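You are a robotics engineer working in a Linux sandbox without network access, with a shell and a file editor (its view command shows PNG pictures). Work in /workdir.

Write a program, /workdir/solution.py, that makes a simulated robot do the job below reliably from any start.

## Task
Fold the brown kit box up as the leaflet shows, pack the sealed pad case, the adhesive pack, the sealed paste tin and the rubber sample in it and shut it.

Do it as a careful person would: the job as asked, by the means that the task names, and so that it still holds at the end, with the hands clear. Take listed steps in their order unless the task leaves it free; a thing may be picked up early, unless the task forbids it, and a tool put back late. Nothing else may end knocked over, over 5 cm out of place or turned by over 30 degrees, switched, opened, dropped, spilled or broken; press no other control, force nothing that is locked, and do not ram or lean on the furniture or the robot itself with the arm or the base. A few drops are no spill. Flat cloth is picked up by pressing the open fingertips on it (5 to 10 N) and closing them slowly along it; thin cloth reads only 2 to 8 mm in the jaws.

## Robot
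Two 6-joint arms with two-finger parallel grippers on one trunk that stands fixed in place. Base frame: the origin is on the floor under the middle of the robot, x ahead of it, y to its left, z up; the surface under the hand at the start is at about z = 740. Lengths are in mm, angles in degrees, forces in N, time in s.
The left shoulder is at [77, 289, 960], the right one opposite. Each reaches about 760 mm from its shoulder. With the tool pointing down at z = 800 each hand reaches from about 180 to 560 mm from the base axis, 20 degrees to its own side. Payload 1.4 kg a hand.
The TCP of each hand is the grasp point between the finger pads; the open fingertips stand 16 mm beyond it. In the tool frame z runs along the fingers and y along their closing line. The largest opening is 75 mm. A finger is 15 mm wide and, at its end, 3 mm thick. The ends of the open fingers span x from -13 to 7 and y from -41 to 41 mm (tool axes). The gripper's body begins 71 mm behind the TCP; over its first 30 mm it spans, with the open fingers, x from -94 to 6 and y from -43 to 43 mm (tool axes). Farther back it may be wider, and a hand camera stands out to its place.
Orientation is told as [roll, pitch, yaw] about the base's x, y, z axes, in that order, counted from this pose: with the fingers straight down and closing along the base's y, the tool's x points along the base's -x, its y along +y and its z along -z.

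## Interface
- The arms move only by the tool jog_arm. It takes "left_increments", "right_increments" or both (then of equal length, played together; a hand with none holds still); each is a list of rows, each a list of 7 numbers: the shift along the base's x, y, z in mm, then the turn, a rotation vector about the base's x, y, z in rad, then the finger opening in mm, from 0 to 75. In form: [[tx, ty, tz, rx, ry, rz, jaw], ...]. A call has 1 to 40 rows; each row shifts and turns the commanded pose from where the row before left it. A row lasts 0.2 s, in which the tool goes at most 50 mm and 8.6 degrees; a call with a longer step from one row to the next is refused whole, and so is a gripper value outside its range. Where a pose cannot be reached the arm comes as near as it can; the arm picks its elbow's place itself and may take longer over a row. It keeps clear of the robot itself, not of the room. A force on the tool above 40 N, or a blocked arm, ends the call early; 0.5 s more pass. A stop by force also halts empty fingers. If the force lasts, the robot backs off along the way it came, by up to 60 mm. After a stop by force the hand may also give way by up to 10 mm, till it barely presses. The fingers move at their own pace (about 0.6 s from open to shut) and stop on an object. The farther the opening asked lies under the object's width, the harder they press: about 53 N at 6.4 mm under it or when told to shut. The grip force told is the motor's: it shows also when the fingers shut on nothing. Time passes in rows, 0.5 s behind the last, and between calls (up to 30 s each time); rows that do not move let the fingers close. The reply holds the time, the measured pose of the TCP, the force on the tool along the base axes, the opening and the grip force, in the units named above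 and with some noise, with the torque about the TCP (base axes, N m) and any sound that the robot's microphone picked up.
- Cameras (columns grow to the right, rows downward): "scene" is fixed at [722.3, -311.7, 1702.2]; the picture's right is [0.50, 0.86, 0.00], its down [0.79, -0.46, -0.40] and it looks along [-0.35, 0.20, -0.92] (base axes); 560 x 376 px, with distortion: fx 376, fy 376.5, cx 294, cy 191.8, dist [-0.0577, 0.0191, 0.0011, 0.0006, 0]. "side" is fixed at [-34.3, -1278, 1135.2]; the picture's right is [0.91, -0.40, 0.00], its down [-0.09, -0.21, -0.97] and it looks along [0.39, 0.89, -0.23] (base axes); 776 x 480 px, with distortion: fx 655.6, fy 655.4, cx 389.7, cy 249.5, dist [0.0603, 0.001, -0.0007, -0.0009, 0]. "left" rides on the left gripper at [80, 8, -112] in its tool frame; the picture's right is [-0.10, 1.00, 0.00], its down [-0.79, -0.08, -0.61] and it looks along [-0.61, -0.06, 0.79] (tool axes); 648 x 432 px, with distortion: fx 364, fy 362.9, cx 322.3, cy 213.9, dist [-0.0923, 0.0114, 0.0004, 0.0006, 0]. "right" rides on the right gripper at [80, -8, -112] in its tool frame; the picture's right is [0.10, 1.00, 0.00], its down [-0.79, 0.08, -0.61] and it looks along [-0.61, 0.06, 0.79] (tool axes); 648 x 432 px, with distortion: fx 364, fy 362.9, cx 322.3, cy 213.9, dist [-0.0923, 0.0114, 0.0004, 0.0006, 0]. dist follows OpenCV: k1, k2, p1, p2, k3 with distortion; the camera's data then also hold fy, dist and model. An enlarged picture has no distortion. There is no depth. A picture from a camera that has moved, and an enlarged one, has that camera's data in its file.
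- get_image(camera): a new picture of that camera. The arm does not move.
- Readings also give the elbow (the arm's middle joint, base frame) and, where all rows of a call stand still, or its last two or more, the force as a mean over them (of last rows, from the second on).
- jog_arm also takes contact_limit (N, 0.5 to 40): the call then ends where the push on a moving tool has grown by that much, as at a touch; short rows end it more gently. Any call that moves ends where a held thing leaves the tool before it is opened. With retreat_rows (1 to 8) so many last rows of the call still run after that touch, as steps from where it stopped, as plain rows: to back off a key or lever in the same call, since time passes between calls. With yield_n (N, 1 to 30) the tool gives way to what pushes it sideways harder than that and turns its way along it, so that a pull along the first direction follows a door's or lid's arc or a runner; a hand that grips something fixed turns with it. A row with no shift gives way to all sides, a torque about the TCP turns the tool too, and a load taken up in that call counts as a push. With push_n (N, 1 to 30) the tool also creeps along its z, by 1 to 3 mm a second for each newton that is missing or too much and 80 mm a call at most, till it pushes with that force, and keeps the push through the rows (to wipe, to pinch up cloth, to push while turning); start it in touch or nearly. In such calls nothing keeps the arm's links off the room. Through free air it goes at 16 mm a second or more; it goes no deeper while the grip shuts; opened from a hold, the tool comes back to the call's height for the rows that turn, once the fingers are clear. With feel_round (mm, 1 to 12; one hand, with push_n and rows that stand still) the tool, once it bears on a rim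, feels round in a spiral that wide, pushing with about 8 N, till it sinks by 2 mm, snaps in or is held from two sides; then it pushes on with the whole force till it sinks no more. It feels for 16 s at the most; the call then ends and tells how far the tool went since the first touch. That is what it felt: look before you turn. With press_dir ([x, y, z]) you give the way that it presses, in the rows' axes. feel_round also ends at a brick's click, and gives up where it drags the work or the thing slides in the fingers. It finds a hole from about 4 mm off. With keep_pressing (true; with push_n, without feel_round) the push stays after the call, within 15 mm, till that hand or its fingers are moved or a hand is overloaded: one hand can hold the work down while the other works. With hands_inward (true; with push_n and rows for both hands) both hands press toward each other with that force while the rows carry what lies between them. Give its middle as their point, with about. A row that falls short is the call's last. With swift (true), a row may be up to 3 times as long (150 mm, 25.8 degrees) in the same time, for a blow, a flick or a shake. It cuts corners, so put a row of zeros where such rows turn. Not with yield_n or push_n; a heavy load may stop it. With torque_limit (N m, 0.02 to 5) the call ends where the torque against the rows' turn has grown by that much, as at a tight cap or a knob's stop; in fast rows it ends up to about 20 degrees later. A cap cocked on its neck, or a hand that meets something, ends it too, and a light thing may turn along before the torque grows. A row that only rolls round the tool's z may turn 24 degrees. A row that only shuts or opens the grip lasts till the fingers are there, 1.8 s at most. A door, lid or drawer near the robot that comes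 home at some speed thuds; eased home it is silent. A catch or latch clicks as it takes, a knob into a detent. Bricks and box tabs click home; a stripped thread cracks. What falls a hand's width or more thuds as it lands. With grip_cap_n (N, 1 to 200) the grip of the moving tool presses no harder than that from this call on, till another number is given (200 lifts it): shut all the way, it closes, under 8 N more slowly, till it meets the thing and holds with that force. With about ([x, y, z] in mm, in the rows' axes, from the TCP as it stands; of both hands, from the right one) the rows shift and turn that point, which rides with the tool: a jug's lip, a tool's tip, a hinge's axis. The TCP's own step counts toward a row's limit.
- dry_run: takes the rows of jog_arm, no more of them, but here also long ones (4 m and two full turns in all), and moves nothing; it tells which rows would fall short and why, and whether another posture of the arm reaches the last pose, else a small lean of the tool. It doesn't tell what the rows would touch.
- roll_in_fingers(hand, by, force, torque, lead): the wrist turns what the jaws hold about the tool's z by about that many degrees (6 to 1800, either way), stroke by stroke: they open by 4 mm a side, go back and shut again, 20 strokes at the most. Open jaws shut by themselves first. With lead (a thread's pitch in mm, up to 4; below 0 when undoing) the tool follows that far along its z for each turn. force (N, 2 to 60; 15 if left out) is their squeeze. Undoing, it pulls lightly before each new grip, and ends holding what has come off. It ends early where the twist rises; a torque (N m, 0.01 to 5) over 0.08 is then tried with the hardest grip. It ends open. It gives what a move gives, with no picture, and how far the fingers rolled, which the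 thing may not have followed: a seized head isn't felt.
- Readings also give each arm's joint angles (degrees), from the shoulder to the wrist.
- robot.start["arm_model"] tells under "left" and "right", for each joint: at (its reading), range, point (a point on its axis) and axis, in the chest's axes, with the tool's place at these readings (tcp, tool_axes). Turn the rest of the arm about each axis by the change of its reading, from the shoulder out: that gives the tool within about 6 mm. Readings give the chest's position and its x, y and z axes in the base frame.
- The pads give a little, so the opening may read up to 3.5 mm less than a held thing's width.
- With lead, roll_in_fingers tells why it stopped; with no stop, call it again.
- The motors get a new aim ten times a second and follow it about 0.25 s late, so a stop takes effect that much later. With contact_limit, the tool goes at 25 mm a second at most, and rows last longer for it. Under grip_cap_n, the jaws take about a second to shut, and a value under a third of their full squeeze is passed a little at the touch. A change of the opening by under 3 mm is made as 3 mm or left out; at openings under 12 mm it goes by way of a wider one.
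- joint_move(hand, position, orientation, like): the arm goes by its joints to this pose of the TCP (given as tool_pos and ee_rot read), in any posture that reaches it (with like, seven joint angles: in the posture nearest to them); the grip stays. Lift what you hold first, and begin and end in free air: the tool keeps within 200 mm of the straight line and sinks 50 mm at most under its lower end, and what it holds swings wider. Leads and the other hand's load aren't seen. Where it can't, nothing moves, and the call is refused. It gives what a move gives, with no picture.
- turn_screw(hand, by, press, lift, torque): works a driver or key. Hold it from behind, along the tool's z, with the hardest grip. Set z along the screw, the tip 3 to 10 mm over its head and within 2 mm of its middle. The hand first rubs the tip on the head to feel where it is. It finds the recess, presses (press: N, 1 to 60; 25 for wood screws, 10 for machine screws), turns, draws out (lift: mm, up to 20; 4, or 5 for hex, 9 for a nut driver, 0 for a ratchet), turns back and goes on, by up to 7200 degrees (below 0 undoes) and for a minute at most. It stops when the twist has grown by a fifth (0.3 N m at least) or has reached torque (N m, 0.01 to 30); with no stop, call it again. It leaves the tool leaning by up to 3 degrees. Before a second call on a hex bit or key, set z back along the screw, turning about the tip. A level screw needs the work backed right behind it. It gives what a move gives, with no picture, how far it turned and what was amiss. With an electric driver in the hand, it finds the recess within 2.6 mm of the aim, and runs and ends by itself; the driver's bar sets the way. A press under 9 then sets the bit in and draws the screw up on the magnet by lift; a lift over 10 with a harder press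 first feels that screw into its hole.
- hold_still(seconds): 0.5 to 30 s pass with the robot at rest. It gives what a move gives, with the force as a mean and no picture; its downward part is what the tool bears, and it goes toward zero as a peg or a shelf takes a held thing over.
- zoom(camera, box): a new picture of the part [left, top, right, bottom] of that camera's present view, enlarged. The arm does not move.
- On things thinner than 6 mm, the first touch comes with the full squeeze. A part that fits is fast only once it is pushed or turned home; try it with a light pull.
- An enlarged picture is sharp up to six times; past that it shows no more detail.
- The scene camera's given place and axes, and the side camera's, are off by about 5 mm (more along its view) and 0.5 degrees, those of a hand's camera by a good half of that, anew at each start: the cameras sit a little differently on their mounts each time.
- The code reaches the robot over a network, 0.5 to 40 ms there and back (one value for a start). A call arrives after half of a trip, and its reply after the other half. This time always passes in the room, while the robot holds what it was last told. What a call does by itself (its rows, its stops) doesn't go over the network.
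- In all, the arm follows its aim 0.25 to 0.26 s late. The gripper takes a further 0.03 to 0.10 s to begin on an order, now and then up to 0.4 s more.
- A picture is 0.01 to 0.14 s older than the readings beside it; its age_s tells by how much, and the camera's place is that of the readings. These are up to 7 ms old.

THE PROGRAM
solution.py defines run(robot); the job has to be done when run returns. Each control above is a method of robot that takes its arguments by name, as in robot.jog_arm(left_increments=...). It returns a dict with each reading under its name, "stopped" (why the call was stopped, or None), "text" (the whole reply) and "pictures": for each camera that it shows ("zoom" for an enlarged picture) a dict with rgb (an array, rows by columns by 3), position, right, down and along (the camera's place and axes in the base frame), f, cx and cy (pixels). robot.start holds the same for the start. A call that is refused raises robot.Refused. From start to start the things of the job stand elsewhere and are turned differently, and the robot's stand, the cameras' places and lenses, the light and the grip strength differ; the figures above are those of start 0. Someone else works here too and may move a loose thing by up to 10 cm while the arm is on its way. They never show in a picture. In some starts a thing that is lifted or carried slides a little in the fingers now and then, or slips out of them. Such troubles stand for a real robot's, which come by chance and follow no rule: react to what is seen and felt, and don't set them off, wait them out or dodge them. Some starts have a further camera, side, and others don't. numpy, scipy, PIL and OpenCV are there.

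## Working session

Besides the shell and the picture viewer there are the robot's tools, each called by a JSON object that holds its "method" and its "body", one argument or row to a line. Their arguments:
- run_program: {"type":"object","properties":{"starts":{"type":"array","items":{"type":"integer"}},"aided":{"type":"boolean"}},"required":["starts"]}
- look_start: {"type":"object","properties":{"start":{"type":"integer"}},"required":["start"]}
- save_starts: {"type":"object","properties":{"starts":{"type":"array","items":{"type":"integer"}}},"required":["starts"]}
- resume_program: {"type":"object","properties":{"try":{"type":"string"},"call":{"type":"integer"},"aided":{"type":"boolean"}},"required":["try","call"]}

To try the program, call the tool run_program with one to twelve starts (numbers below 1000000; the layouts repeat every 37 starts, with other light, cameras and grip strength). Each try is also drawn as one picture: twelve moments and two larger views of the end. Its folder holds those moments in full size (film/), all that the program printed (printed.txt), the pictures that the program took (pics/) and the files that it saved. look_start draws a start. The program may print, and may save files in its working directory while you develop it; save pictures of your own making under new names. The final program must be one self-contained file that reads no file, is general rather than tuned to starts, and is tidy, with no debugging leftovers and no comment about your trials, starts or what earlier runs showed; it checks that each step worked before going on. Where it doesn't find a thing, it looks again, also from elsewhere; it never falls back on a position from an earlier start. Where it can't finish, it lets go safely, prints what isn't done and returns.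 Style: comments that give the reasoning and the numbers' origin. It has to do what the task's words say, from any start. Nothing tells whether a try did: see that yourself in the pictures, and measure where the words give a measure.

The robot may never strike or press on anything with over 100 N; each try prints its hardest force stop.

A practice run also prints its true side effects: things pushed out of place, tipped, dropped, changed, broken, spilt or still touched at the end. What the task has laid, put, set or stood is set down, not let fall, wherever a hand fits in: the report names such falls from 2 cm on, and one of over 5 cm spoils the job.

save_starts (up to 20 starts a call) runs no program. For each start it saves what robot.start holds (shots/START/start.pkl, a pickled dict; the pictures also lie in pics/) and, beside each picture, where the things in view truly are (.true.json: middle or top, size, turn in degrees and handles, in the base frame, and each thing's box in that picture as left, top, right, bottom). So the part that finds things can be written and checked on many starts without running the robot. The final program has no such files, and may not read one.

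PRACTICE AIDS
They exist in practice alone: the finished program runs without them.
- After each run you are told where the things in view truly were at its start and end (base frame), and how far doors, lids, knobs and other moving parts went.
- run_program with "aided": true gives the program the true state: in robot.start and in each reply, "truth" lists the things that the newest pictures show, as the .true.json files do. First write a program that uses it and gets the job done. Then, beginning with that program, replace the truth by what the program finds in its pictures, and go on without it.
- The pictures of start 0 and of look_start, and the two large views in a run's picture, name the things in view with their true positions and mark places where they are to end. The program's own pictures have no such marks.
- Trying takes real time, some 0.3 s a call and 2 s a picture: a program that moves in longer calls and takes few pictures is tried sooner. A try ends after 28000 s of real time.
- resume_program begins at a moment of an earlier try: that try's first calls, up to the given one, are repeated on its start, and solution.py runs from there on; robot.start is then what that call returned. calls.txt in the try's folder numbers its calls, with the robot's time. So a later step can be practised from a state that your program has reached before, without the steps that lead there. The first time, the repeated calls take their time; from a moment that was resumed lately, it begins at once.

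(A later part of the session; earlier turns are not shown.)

```bash
cd /workdir; ls -la . src dev runs | head -150
```

```text
.:
total 128
drwxr-xr-x  9 agent agent  4096 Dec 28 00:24 .
drwxr-xr-x 22 root  root   4096 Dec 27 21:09 ..
-rw-r--r--  1 agent agent   389 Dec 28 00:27 b2.sh
-rw-r--r--  1 agent agent   336 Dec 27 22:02 build.sh
drwxr-xr-x  2 agent agent  4096 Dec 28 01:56 dev
drwxr-xr-x  3 agent agent  4096 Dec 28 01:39 old
drwxr-xr-x  2 agent agent  4096 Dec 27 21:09 pics
drwxr-xr-x 57 agent agent  4096 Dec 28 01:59 runs
drwxr-xr-x 39 agent agent  4096 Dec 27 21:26 shots
-rw-r--r--  1 agent agent 73187 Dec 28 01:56 solution.py
drwxr-xr-x  2 agent agent  4096 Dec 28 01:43 src
drwxr-xr-x  3 agent agent  4096 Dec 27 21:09 start0

dev:
total 232
drwxr-xr-x 2 agent agent 4096 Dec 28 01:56 .
drwxr-xr-x 9 agent agent 4096 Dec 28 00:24 ..
-rw-r--r-- 1 agent agent 1656 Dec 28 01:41 bench.pkl
-rw-r--r-- 1 agent agent 1508 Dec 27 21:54 cal1.py
-rw-r--r-- 1 agent agent 1390 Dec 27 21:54 cal2.py
-rw-r--r-- 1 agent agent 1990 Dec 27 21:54 cal3.py
-rw-r--r-- 1 agent agent 5254 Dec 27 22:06 ctl.py
-rw-r--r-- 1 agent agent 1287 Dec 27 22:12 dbg.py
-rw-r--r-- 1 agent agent 5308 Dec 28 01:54 dbg2.py
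-rw-r--r-- 1 agent agent 1839 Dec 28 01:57 dry.py
-rw-r--r-- 1 agent agent  934 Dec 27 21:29 e1.py
-rw-r--r-- 1 agent agent 1334 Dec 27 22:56 e10.py
-rw-r--r-- 1 agent agent 1285 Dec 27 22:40 e11.py
-rw-r--r-- 1 agent agent 1508 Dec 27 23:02 e12.py
-rw-r--r-- 1 agent agent 1386 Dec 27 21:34 e2.py
-rw-r--r-- 1 agent agent 1477 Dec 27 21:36 e3.py
-rw-r--r-- 1 agent agent  445 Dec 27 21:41 e4.py
-rw-r--r-- 1 agent agent 1521 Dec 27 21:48 e5.py
-rw-r--r-- 1 agent agent 1514 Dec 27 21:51 e6.py
-rw-r--r-- 1 agent agent  939 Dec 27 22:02 e7.py
-rw-r--r-- 1 agent agent 1391 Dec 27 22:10 e8.py
-rw-r--r-- 1 agent agent 1661 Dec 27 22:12 e9.py
-rw-r--r-- 1 agent agent  257 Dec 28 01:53 ed.py
-rw-r--r-- 1 agent agent 4155 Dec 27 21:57 est.py
-rw-r--r-- 1 agent agent  332 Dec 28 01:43 furn.py
-rw-r--r-- 1 agent agent  953 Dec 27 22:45 g1.py
-rw-r--r-- 1 agent agent 2128 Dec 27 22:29 g2.py
-rw-r--r-- 1 agent agent 1819 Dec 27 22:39 g3.py
-rw-r--r-- 1 agent agent  834 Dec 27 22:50 g4.py
-rw-r--r-- 1 agent agent 2505 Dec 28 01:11 h1.py
-rw-r--r-- 1 agent agent 3267 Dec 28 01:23 h2.py
-rw-r--r-- 1 agent agent  837 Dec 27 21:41 kin.py
-rw-r--r-- 1 agent agent 2571 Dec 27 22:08 lib0.py
-rw-r--r-- 1 agent agent  840 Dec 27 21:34 mont.py
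-rw-r--r-- 1 agent agent 2373 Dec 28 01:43 off.py
-rw-r--r-- 1 agent agent  936 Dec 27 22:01 ortho.py
-rw-r--r-- 1 agent agent  531 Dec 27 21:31 tl.py
-rw-r--r-- 1 agent agent 6334 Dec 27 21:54 vis.py
-rw-r--r-- 1 agent agent 1325 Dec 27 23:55 x1.py
-rw-r--r-- 1 agent agent 3984 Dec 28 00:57 x10.py
-rw-r--r-- 1 agent agent 3190 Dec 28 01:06 x11.py
-rw-r--r-- 1 agent agent 4257 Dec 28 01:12 x12.py
-rw-r--r-- 1 agent agent 5983 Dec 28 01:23 x13.py
-rw-r--r-- 1 agent agent 1216 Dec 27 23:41 x2.py
-rw-r--r-- 1 agent agent 1388 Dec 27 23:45 x3.py
-rw-r--r-- 1 agent agent 1440 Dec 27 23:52 x4.py
-rw-r--r-- 1 agent agent 1514 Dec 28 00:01 x5.py
-rw-r--r-- 1 agent agent 1245 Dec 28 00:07 x6.py
-rw-r--r-- 1 agent agent  888 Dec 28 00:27 x7.py
-rw-r--r-- 1 agent agent 1475 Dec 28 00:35 x8.py
-rw-r--r-- 1 agent agent 1488 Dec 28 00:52 x9.py
-rw-r--r-- 1 agent agent  434 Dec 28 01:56 y1.py

runs:
total 228
drwxr-xr-x 57 agent agent 4096 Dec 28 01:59 .
drwxr-xr-x  9 agent agent 4096 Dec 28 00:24 ..
drwxr-xr-x  4 agent agent 4096 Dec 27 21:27 003_start6
drwxr-xr-x  4 agent agent 4096 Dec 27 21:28 004_start6
drwxr-xr-x  4 agent agent 4096 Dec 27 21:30 005_start0
drwxr-xr-x  4 agent agent 4096 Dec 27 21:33 006_start3
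drwxr-xr-x  4 agent agent 4096 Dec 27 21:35 007_start18
drwxr-xr-x  4 agent agent 4096 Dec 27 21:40 008_start12
drwxr-xr-x  4 agent agent 4096 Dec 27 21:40 008_start3
drwxr-xr-x  4 agent agent 4096 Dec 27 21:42 009_start3
drwxr-xr-x  4 agent agent 4096 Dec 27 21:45 010_start18
drwxr-xr-x  4 agent agent 4096 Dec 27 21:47 011_start18
drwxr-xr-x  4 agent agent 4096 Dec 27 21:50 012_start18
drwxr-xr-x  4 agent agent 4096 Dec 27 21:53 013_start12
drwxr-xr-x  4 agent agent 4096 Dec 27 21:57 014_start12
drwxr-xr-x  4 agent agent 4096 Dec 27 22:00 015_start12
drwxr-xr-x  4 agent agent 4096 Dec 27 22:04 016_start12
drwxr-xr-x  4 agent agent 4096 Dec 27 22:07 017_start12
drwxr-xr-x  4 agent agent 4096 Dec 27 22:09 018_start12
drwxr-xr-x  4 agent agent 4096 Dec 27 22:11 019_start12
drwxr-xr-x  4 agent agent 4096 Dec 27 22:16 020_start12
drwxr-xr-x  4 agent agent 4096 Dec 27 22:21 021_start12
drwxr-xr-x  3 agent agent 4096 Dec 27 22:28 022_start12
drwxr-xr-x  3 agent agent 4096 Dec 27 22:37 023_start12
drwxr-xr-x  3 agent agent 4096 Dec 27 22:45 024_start12
drwxr-xr-x  4 agent agent 4096 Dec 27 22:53 025_start12
drwxr-xr-x  4 agent agent 4096 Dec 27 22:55 026_start12
drwxr-xr-x  4 agent agent 4096 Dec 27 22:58 027_start12
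drwxr-xr-x  4 agent agent 4096 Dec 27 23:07 028_start12
drwxr-xr-x  4 agent agent 4096 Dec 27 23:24 029_start16
drwxr-xr-x  4 agent agent 4096 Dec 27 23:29 030_start16
drwxr-xr-x  4 agent agent 4096 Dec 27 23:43 031_start16
drwxr-xr-x  4 agent agent 4096 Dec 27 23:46 032_start16
drwxr-xr-x  4 agent agent 4096 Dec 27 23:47 033_start16
drwxr-xr-x  4 agent agent 4096 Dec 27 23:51 034_start16
drwxr-xr-x  4 agent agent 4096 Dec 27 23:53 035_start16
drwxr-xr-x  4 agent agent 4096 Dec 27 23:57 036_start16
drwxr-xr-x  4 agent agent 4096 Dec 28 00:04 037_start16
drwxr-xr-x  4 agent agent 4096 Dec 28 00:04 037_start3
drwxr-xr-x  4 agent agent 4096 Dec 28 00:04 037_start34
drwxr-xr-x  4 agent agent 4096 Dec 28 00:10 038_start16
drwxr-xr-x  4 agent agent 4096 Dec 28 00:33 039_start16
drwxr-xr-x  4 agent agent 4096 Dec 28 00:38 040_start16
drwxr-xr-x  4 agent agent 4096 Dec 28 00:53 041_start16
drwxr-xr-x  4 agent agent 4096 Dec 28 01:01 042_start16
drwxr-xr-x  4 agent agent 4096 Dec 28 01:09 043_start16
drwxr-xr-x  4 agent agent 4096 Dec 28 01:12 044_start16
drwxr-xr-x  4 agent agent 4096 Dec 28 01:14 045_start16
drwxr-xr-x  4 agent agent 4096 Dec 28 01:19 046_start16
drwxr-xr-x  4 agent agent 4096 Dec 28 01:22 047_start16
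drwxr-xr-x  4 agent agent 4096 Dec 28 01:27 048_start16
drwxr-xr-x  4 agent agent 4096 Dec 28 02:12 049_start0
drwxr-xr-x  4 agent agent 4096 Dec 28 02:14 049_start10
drwxr-xr-x  4 agent agent 4096 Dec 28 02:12 049_start20
drwxr-xr-x  4 agent agent 4096 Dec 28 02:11 049_start21
drwxr-xr-x  4 agent agent 4096 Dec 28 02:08 049_start33
drwxr-xr-x  4 agent agent 4096 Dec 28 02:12 049_start5

src:
total 92
drwxr-xr-x 2 agent agent  4096 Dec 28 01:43 .
drwxr-xr-x 9 agent agent  4096 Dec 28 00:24 ..
-rw-r--r-- 1 agent agent  5900 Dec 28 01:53 1_kin.py
-rw-r--r-- 1 agent agent  4622 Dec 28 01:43 2_box.py
-rw-r--r-- 1 agent agent  8551 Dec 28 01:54 3_plan.py
-rw-r--r-- 1 agent agent 15514 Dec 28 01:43 4a_see.py
-rw-r--r-- 1 agent agent  5166 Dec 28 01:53 4b_things.py
-rw-r--r-- 1 agent agent 10214 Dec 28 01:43 5_ctl.py
-rw-r--r-- 1 agent agent  3923 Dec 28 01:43 6_job.py
-rw-r--r-- 1 agent agent 13547 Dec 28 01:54 7_pinch.py
```

```bash
cd /workdir; wc -l src/*; cat src/1_kin.py src/2_box.py
```

```text
  172 src/1_kin.py
  107 src/2_box.py
  162 src/3_plan.py
  270 src/4a_see.py
   95 src/4b_things.py
  218 src/5_ctl.py
   76 src/6_job.py
  282 src/7_pinch.py
 1382 total
"""Folds the kit box, packs the four things in it and shuts it.

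Lengths are in mm, angles in degrees, forces in N, moments in N mm.
"""
from collections import namedtuple
from copy import deepcopy
from itertools import product

import cv2
import numpy as np
from scipy.optimize import least_squares
from scipy.spatial.transform import Rotation

HANDS = ('left', 'right')
SIDE = {'left': 1, 'right': -1}
OTHER = {'left': 'right', 'right': 'left'}
TABLE = 740.
EX, EY, UP = np.eye(3)


class Trouble(Exception):
    """A step that cannot be done or did not work."""


# ---------------------------------------------------------------- geometry

def sin(a):
    return np.sin(np.radians(a))


def cos(a):
    return np.cos(np.radians(a))


def atan(y, x):
    return np.degrees(np.arctan2(y, x))


def wrap(a):
    return (a + 180) % 360 - 180


def dot(a, b):
    return np.einsum('...i,...i->...', a, b)


def norm(v):
    return np.sqrt(dot(v, v))


def cross(a, b):
    return a[..., [1, 2, 0]] * b[..., [2, 0, 1]] - a[..., [2, 0, 1]] * b[..., [1, 2, 0]]


def turn(vector):
    """Rotation matrix of a rotation vector given in degrees."""
    return Rotation.from_rotvec(vector, degrees=True).as_matrix()


def turn_of(R):
    return Rotation.from_matrix(R).as_rotvec(degrees=True)


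DOWN = np.diag([-1., 1., -1.])    # tool axes at roll = pitch = yaw = 0


def tool(yaw, tilt=0., toward=0.):
    """Tool axes with the fingers leaning by `tilt` so that they point toward that azimuth."""
    return turn(tilt * np.array([sin(toward), -cos(toward), 0])) @ turn(yaw * UP) @ DOWN


# ---------------------------------------------------------------- the arms
# Link sizes follow from robot.start["arm_model"]. All poses below are those of the point
# between the fingertips, 16 mm beyond the TCP.

TIP = np.array([0, 0, 16.])
WRIST = np.array([-44, 0, -182.4])
UPPER, FORE, LINK, CRANK = 264., 252.2, 74., 13.77
Q_LOW = np.array([-148, -88, CRANK + 4, -88, -88, -118])
Q_HIGH = np.array([148, 118, 175, 88, 88, 118])


def shoulder(hand):
    return np.array([60, 300. * SIDE[hand], 960])


def ik(hand, p, R):
    """Joint angles for poses, and how much reach is left."""
    w = p + R @ WRIST - shoulder(hand)
    az = atan(w[..., 1], w[..., 0])
    e = np.stack([cos(az), sin(az), 0 * az], -1)
    z = R[..., 2]
    pitch = atan(dot(z, e), z[..., 2]) % 360
    r, h = dot(w, e) - 20 - LINK * sin(pitch), w[..., 2] - LINK * cos(pitch)
    bend = np.degrees(np.arccos(np.clip((r * r + h * h - UPPER ** 2 - FORE ** 2) / (2 * UPPER * FORE), -1, 1)))
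    j2 = atan(r, h) - atan(FORE * sin(bend), UPPER + FORE * cos(bend))
    j5 = np.degrees(np.arcsin(np.clip(dot(z, cross(UP, e)), -1, 1)))
    x0 = e * cos(pitch)[..., None] - UP * sin(pitch)[..., None]
    j6 = atan(dot(R[..., 0], cross(z, x0)), dot(R[..., 0], x0))
    q = np.stack([-SIDE[hand] * az, j2, bend + CRANK, pitch - j2 - bend - CRANK, j5, j6], -1)
    return q, UPPER + FORE - np.hypot(r, h)


def fk(hand, q):
    """Pose for joint angles, with a point on each joint's axis and that axis."""
    j1, j2, j3, j4, j5, j6 = np.moveaxis(np.asarray(q)[..., None], -2, 0)
    e = cos(j1) * EX - SIDE[hand] * sin(j1) * EY
    n = cross(UP, e)

    def along(a):
        return e * sin(a) + UP * cos(a)

    base = shoulder(hand) + 0 * e
    elbow = base + 20 * e + UPPER * along(j2)
    fourth = elbow + FORE * along(j2 + j3 - CRANK)
    wrist = fourth + LINK * along(j2 + j3 + j4)
    z = along(j2 + j3 + j4) * cos(j5) + n * sin(j5)
    x0 = along(j2 + j3 + j4 + 90)
    x = x0 * cos(j6) + cross(z, x0) * sin(j6)
    R = np.stack([x, cross(z, x), z], -1)
    points = np.stack([base, base + 20 * e, elbow, fourth, wrist, wrist], -2)
    axes = np.stack([0 * e - SIDE[hand] * UP, n, n, n, -x0, z], -2)
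    return wrist - R @ WRIST, R, points, axes


# The joints are springs with dry friction and some play (N m/rad and degrees, from comparing
# commands, readings and pictures).
STIFF = np.array([80, 80, 80, 10, 10, 10.])
DRAG_UP = np.array([.28, 1.3, .6, .7, .72, .58])
DRAG_DOWN = np.array([.3, 1.2, 1.2, .72, .72, .72])
LASH = np.array([.17, .09, .04, .07, .1, .12])
SAG = np.array([0, .04, .07, .1, .1, 0])        # degrees per N m of gravity
DROOP = np.array([0, 0, 0, .1, .1, .4])         # play that gravity takes up
MASS = np.array([0, 1.2, 1., .45, .4, .65])

# What differs from start to start, with its spread: the joints' zeros (6), the camera's place and
# turn on its mount (3 + 3), the arm's place and turn on the trunk (3 + 3).
CAL_SPREAD = np.r_[.6, .6, .6, 3.5, 3.5, 3.5, 3, 3, 3, .3, .3, .3, 14, 8, 8, .7, 1, .3]


def sag(hand, q):
    """How far gravity bends the links past the motors' readings."""
    p, R, P, A = fk(hand, q)
    centres = np.concatenate([P[..., :1, :], (P[..., 1:4, :] + P[..., 2:5, :]) / 2,
                              (P[..., 4, :] + 20 * R[..., 2])[..., None, :], (p + R @ [-40, 0, -96])[..., None, :]], -2)
    outboard = np.triu(np.ones((6, 6))) * MASS
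    lever = outboard @ centres - outboard.sum(1)[:, None] * P
    torque = 9.81e-3 * (lever[..., 0] * A[..., 1] - lever[..., 1] * A[..., 0])
    return SAG * torque + DROOP * np.tanh(torque / .05)


def play(lag):
    return -LASH * np.clip(lag / [.25, 1, .6, .6, .6, .5], -1, 1)


def true_pose(hand, q, cal):
    p, R = fk(hand, q + cal[:6])[:2]
    foot, B = shoulder(hand) - 40 * UP, turn(cal[15:])
    return foot + (p - foot) @ B.T + cal[12:15], B @ R


def link_angles(hand, p, R, cal):
    foot, B = shoulder(hand) - 40 * UP, turn(cal[15:])
    q, slack = ik(hand, foot + (p - cal[12:15] - foot) @ B, B.T @ R)
    return q - cal[:6], slack


def give(hand, q, wrench):
    """How far past q the joints must be aimed for the tip to exert this force and moment."""
    p, _, P, A = fk(hand, q)
    moment = cross(p[..., None, :] - P, wrench[..., None, :3]) + wrench[..., None, 3:]
    return np.degrees(dot(A, moment) / 1000 / STIFF)


# ---------------------------------------------------------------- the box
# Box frame: origin on the table under the floor's middle, u across the blank (away from the robot),
# v along it toward the front wall. The outline was measured in pictures of the flat blank.

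Panel = namedtuple('Panel', 'parent pivot axis outline')
CARD = 3.


def make_panels():
    def both(half):
        return half + [(-u, v) for u, v in half[::-1]]

    panels = {
        'floor': (None, (0, 0), (1, 0), both([(91.5, -86.5), (91.5, 86.5)])),
        'front': ('floor', (0, 86.5), (1, 0), both([(92.7, 86.5), (92.7, 139.5)])),
        'top': ('front', (0, 139.5), (1, 0), both([(88.9, 139.5), (88.5, 146.3)])),
        'inner': ('top', (0, 146.3), (1, 0),
                  both([(88.5, 146.3), (85.7, 196.7), (67.5, 196.7), (65.7, 199.5), (35, 199.5), (33.2, 196.7)])),
        'back': ('floor', (0, -86.5), (-1, 0), both([(91.7, -139.8), (91.7, -86.5)])),
        'lid': ('back', (0, -139.8), (-1, 0), both([(88, -302.8), (88, -139.8)])),
        'flap': ('lid', (0, -302.8), (-1, 0), both([(70.6, -347.8), (82.2, -302.8)])),
    }
    wall = [(91.5, -83.5), (144.3, -83.5), (144.3, 83.5), (91.5, 83.5)]
    ear = [(94.8, 83.3), (142.5, 83.3), (142.5, 122.7), (132.4, 142.7), (94.8, 142.7)]
    wing = [(88, -296.3), (131.8, -279), (131.8, -195.5), (123.5, -178), (114.3, -163.5), (105, -154),
            (96, -147.5), (88, -146.5)]
    for name, s in (('near', -1), ('far', 1)):
        def mirrored(outline, t=1):
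            return [(s * u, t * v) for u, v in outline][::s * t]

        panels[name] = ('floor', (s * 91.5, 0), (0, -s), mirrored(wall))
        panels[name + ' front ear'] = (name, (s * 118.6, 83.3), (1, 0), mirrored(ear))
        panels[name + ' back ear'] = (name, (s * 118.6, -83.3), (-1, 0), mirrored(ear, -1))
        panels[name + ' wing'] = ('lid', (s * 87, -237), (0, -s), mirrored(wing))
    return {name: Panel(parent, np.array([*pivot, CARD / 2]), np.array([*axis, 0.]), np.array(outline, float))
            for name, (parent, pivot, axis, outline) in panels.items()}


PANELS = make_panels()
HINGES = list(PANELS)[1:]
SLOTS = [np.array([(s * 32, 77.4), (s * 32, 82), (s * 68.7, 82), (s * 68.7, 77.4)][::s]) for s in (1, -1)]


def half_planes(outline):
    hull = cv2.convexHull(outline.astype(np.float32))[:, 0].astype(float)
    edge = np.roll(hull, -1, 0) - hull
    normal = np.c_[edge[:, 1], -edge[:, 0]] / norm(edge)[:, None]
    return normal, dot(normal, hull)


BOUNDS = {name: half_planes(panel.outline) for name, panel in PANELS.items()}


def shared(name, angle=0.):
    """The creases that a fold of this panel turns: the inner wall hangs on two, 7 mm apart."""
    return {'top': angle / 2, 'inner': angle / 2} if name == 'inner' else {name: angle}


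class Box:
    """Where the box is (x, y, yaw) and how far each crease is folded."""

    def __init__(self, pose, angles=None):
        self.pose = np.array(pose, float)
        self.angles = dict.fromkeys(HINGES, 0.) | (angles or {})
        self.origin = np.array([*self.pose[:2], TABLE])
        self.axes = turn(self.pose[2] * UP)

    def point(self, *uvz):
        return self.origin + self.axes @ uvz

    def local(self, points):
        return (points - self.origin) @ self.axes

    def folded(self, angles):
        return Box(self.pose, self.angles | angles)

    def bend(self, name):
        return sum(self.angles[crease] for crease in shared(name))

    def frames(self):
        """For each panel the turn and shift that take its points from the flat blank to the base frame."""
        frames = {'floor': (self.axes, self.origin)}
        for name in HINGES:
            parent, pivot, axis, _ = PANELS[name]
            Rp, tp = frames[parent]
            R = Rp @ turn(np.asarray(self.angles[name], float)[..., None] * axis)
            frames[name] = R, tp + Rp @ pivot - R @ pivot
        return frames

    def crease(self, name):
        """Middle of a crease, and its axis."""
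        parent, pivot, axis, _ = PANELS[name]
        R, t = self.frames()[parent]
        return t + R @ pivot, R @ axis

    def distances(self, points):
        """For each panel, how far the points (poses x points x 3) are from it, at least."""
        out = {}
        for name, (R, t) in self.frames().items():
            flat = (points - t[..., None, :]) @ R
            normal, offset = BOUNDS[name]
            beside = (flat[..., :2] @ normal.T - offset).max(-1)
            above = np.abs(flat[..., 2] - CARD / 2) - CARD / 2
            out[name] = np.hypot(np.maximum(beside, 0), np.maximum(above, 0))
        return out
```

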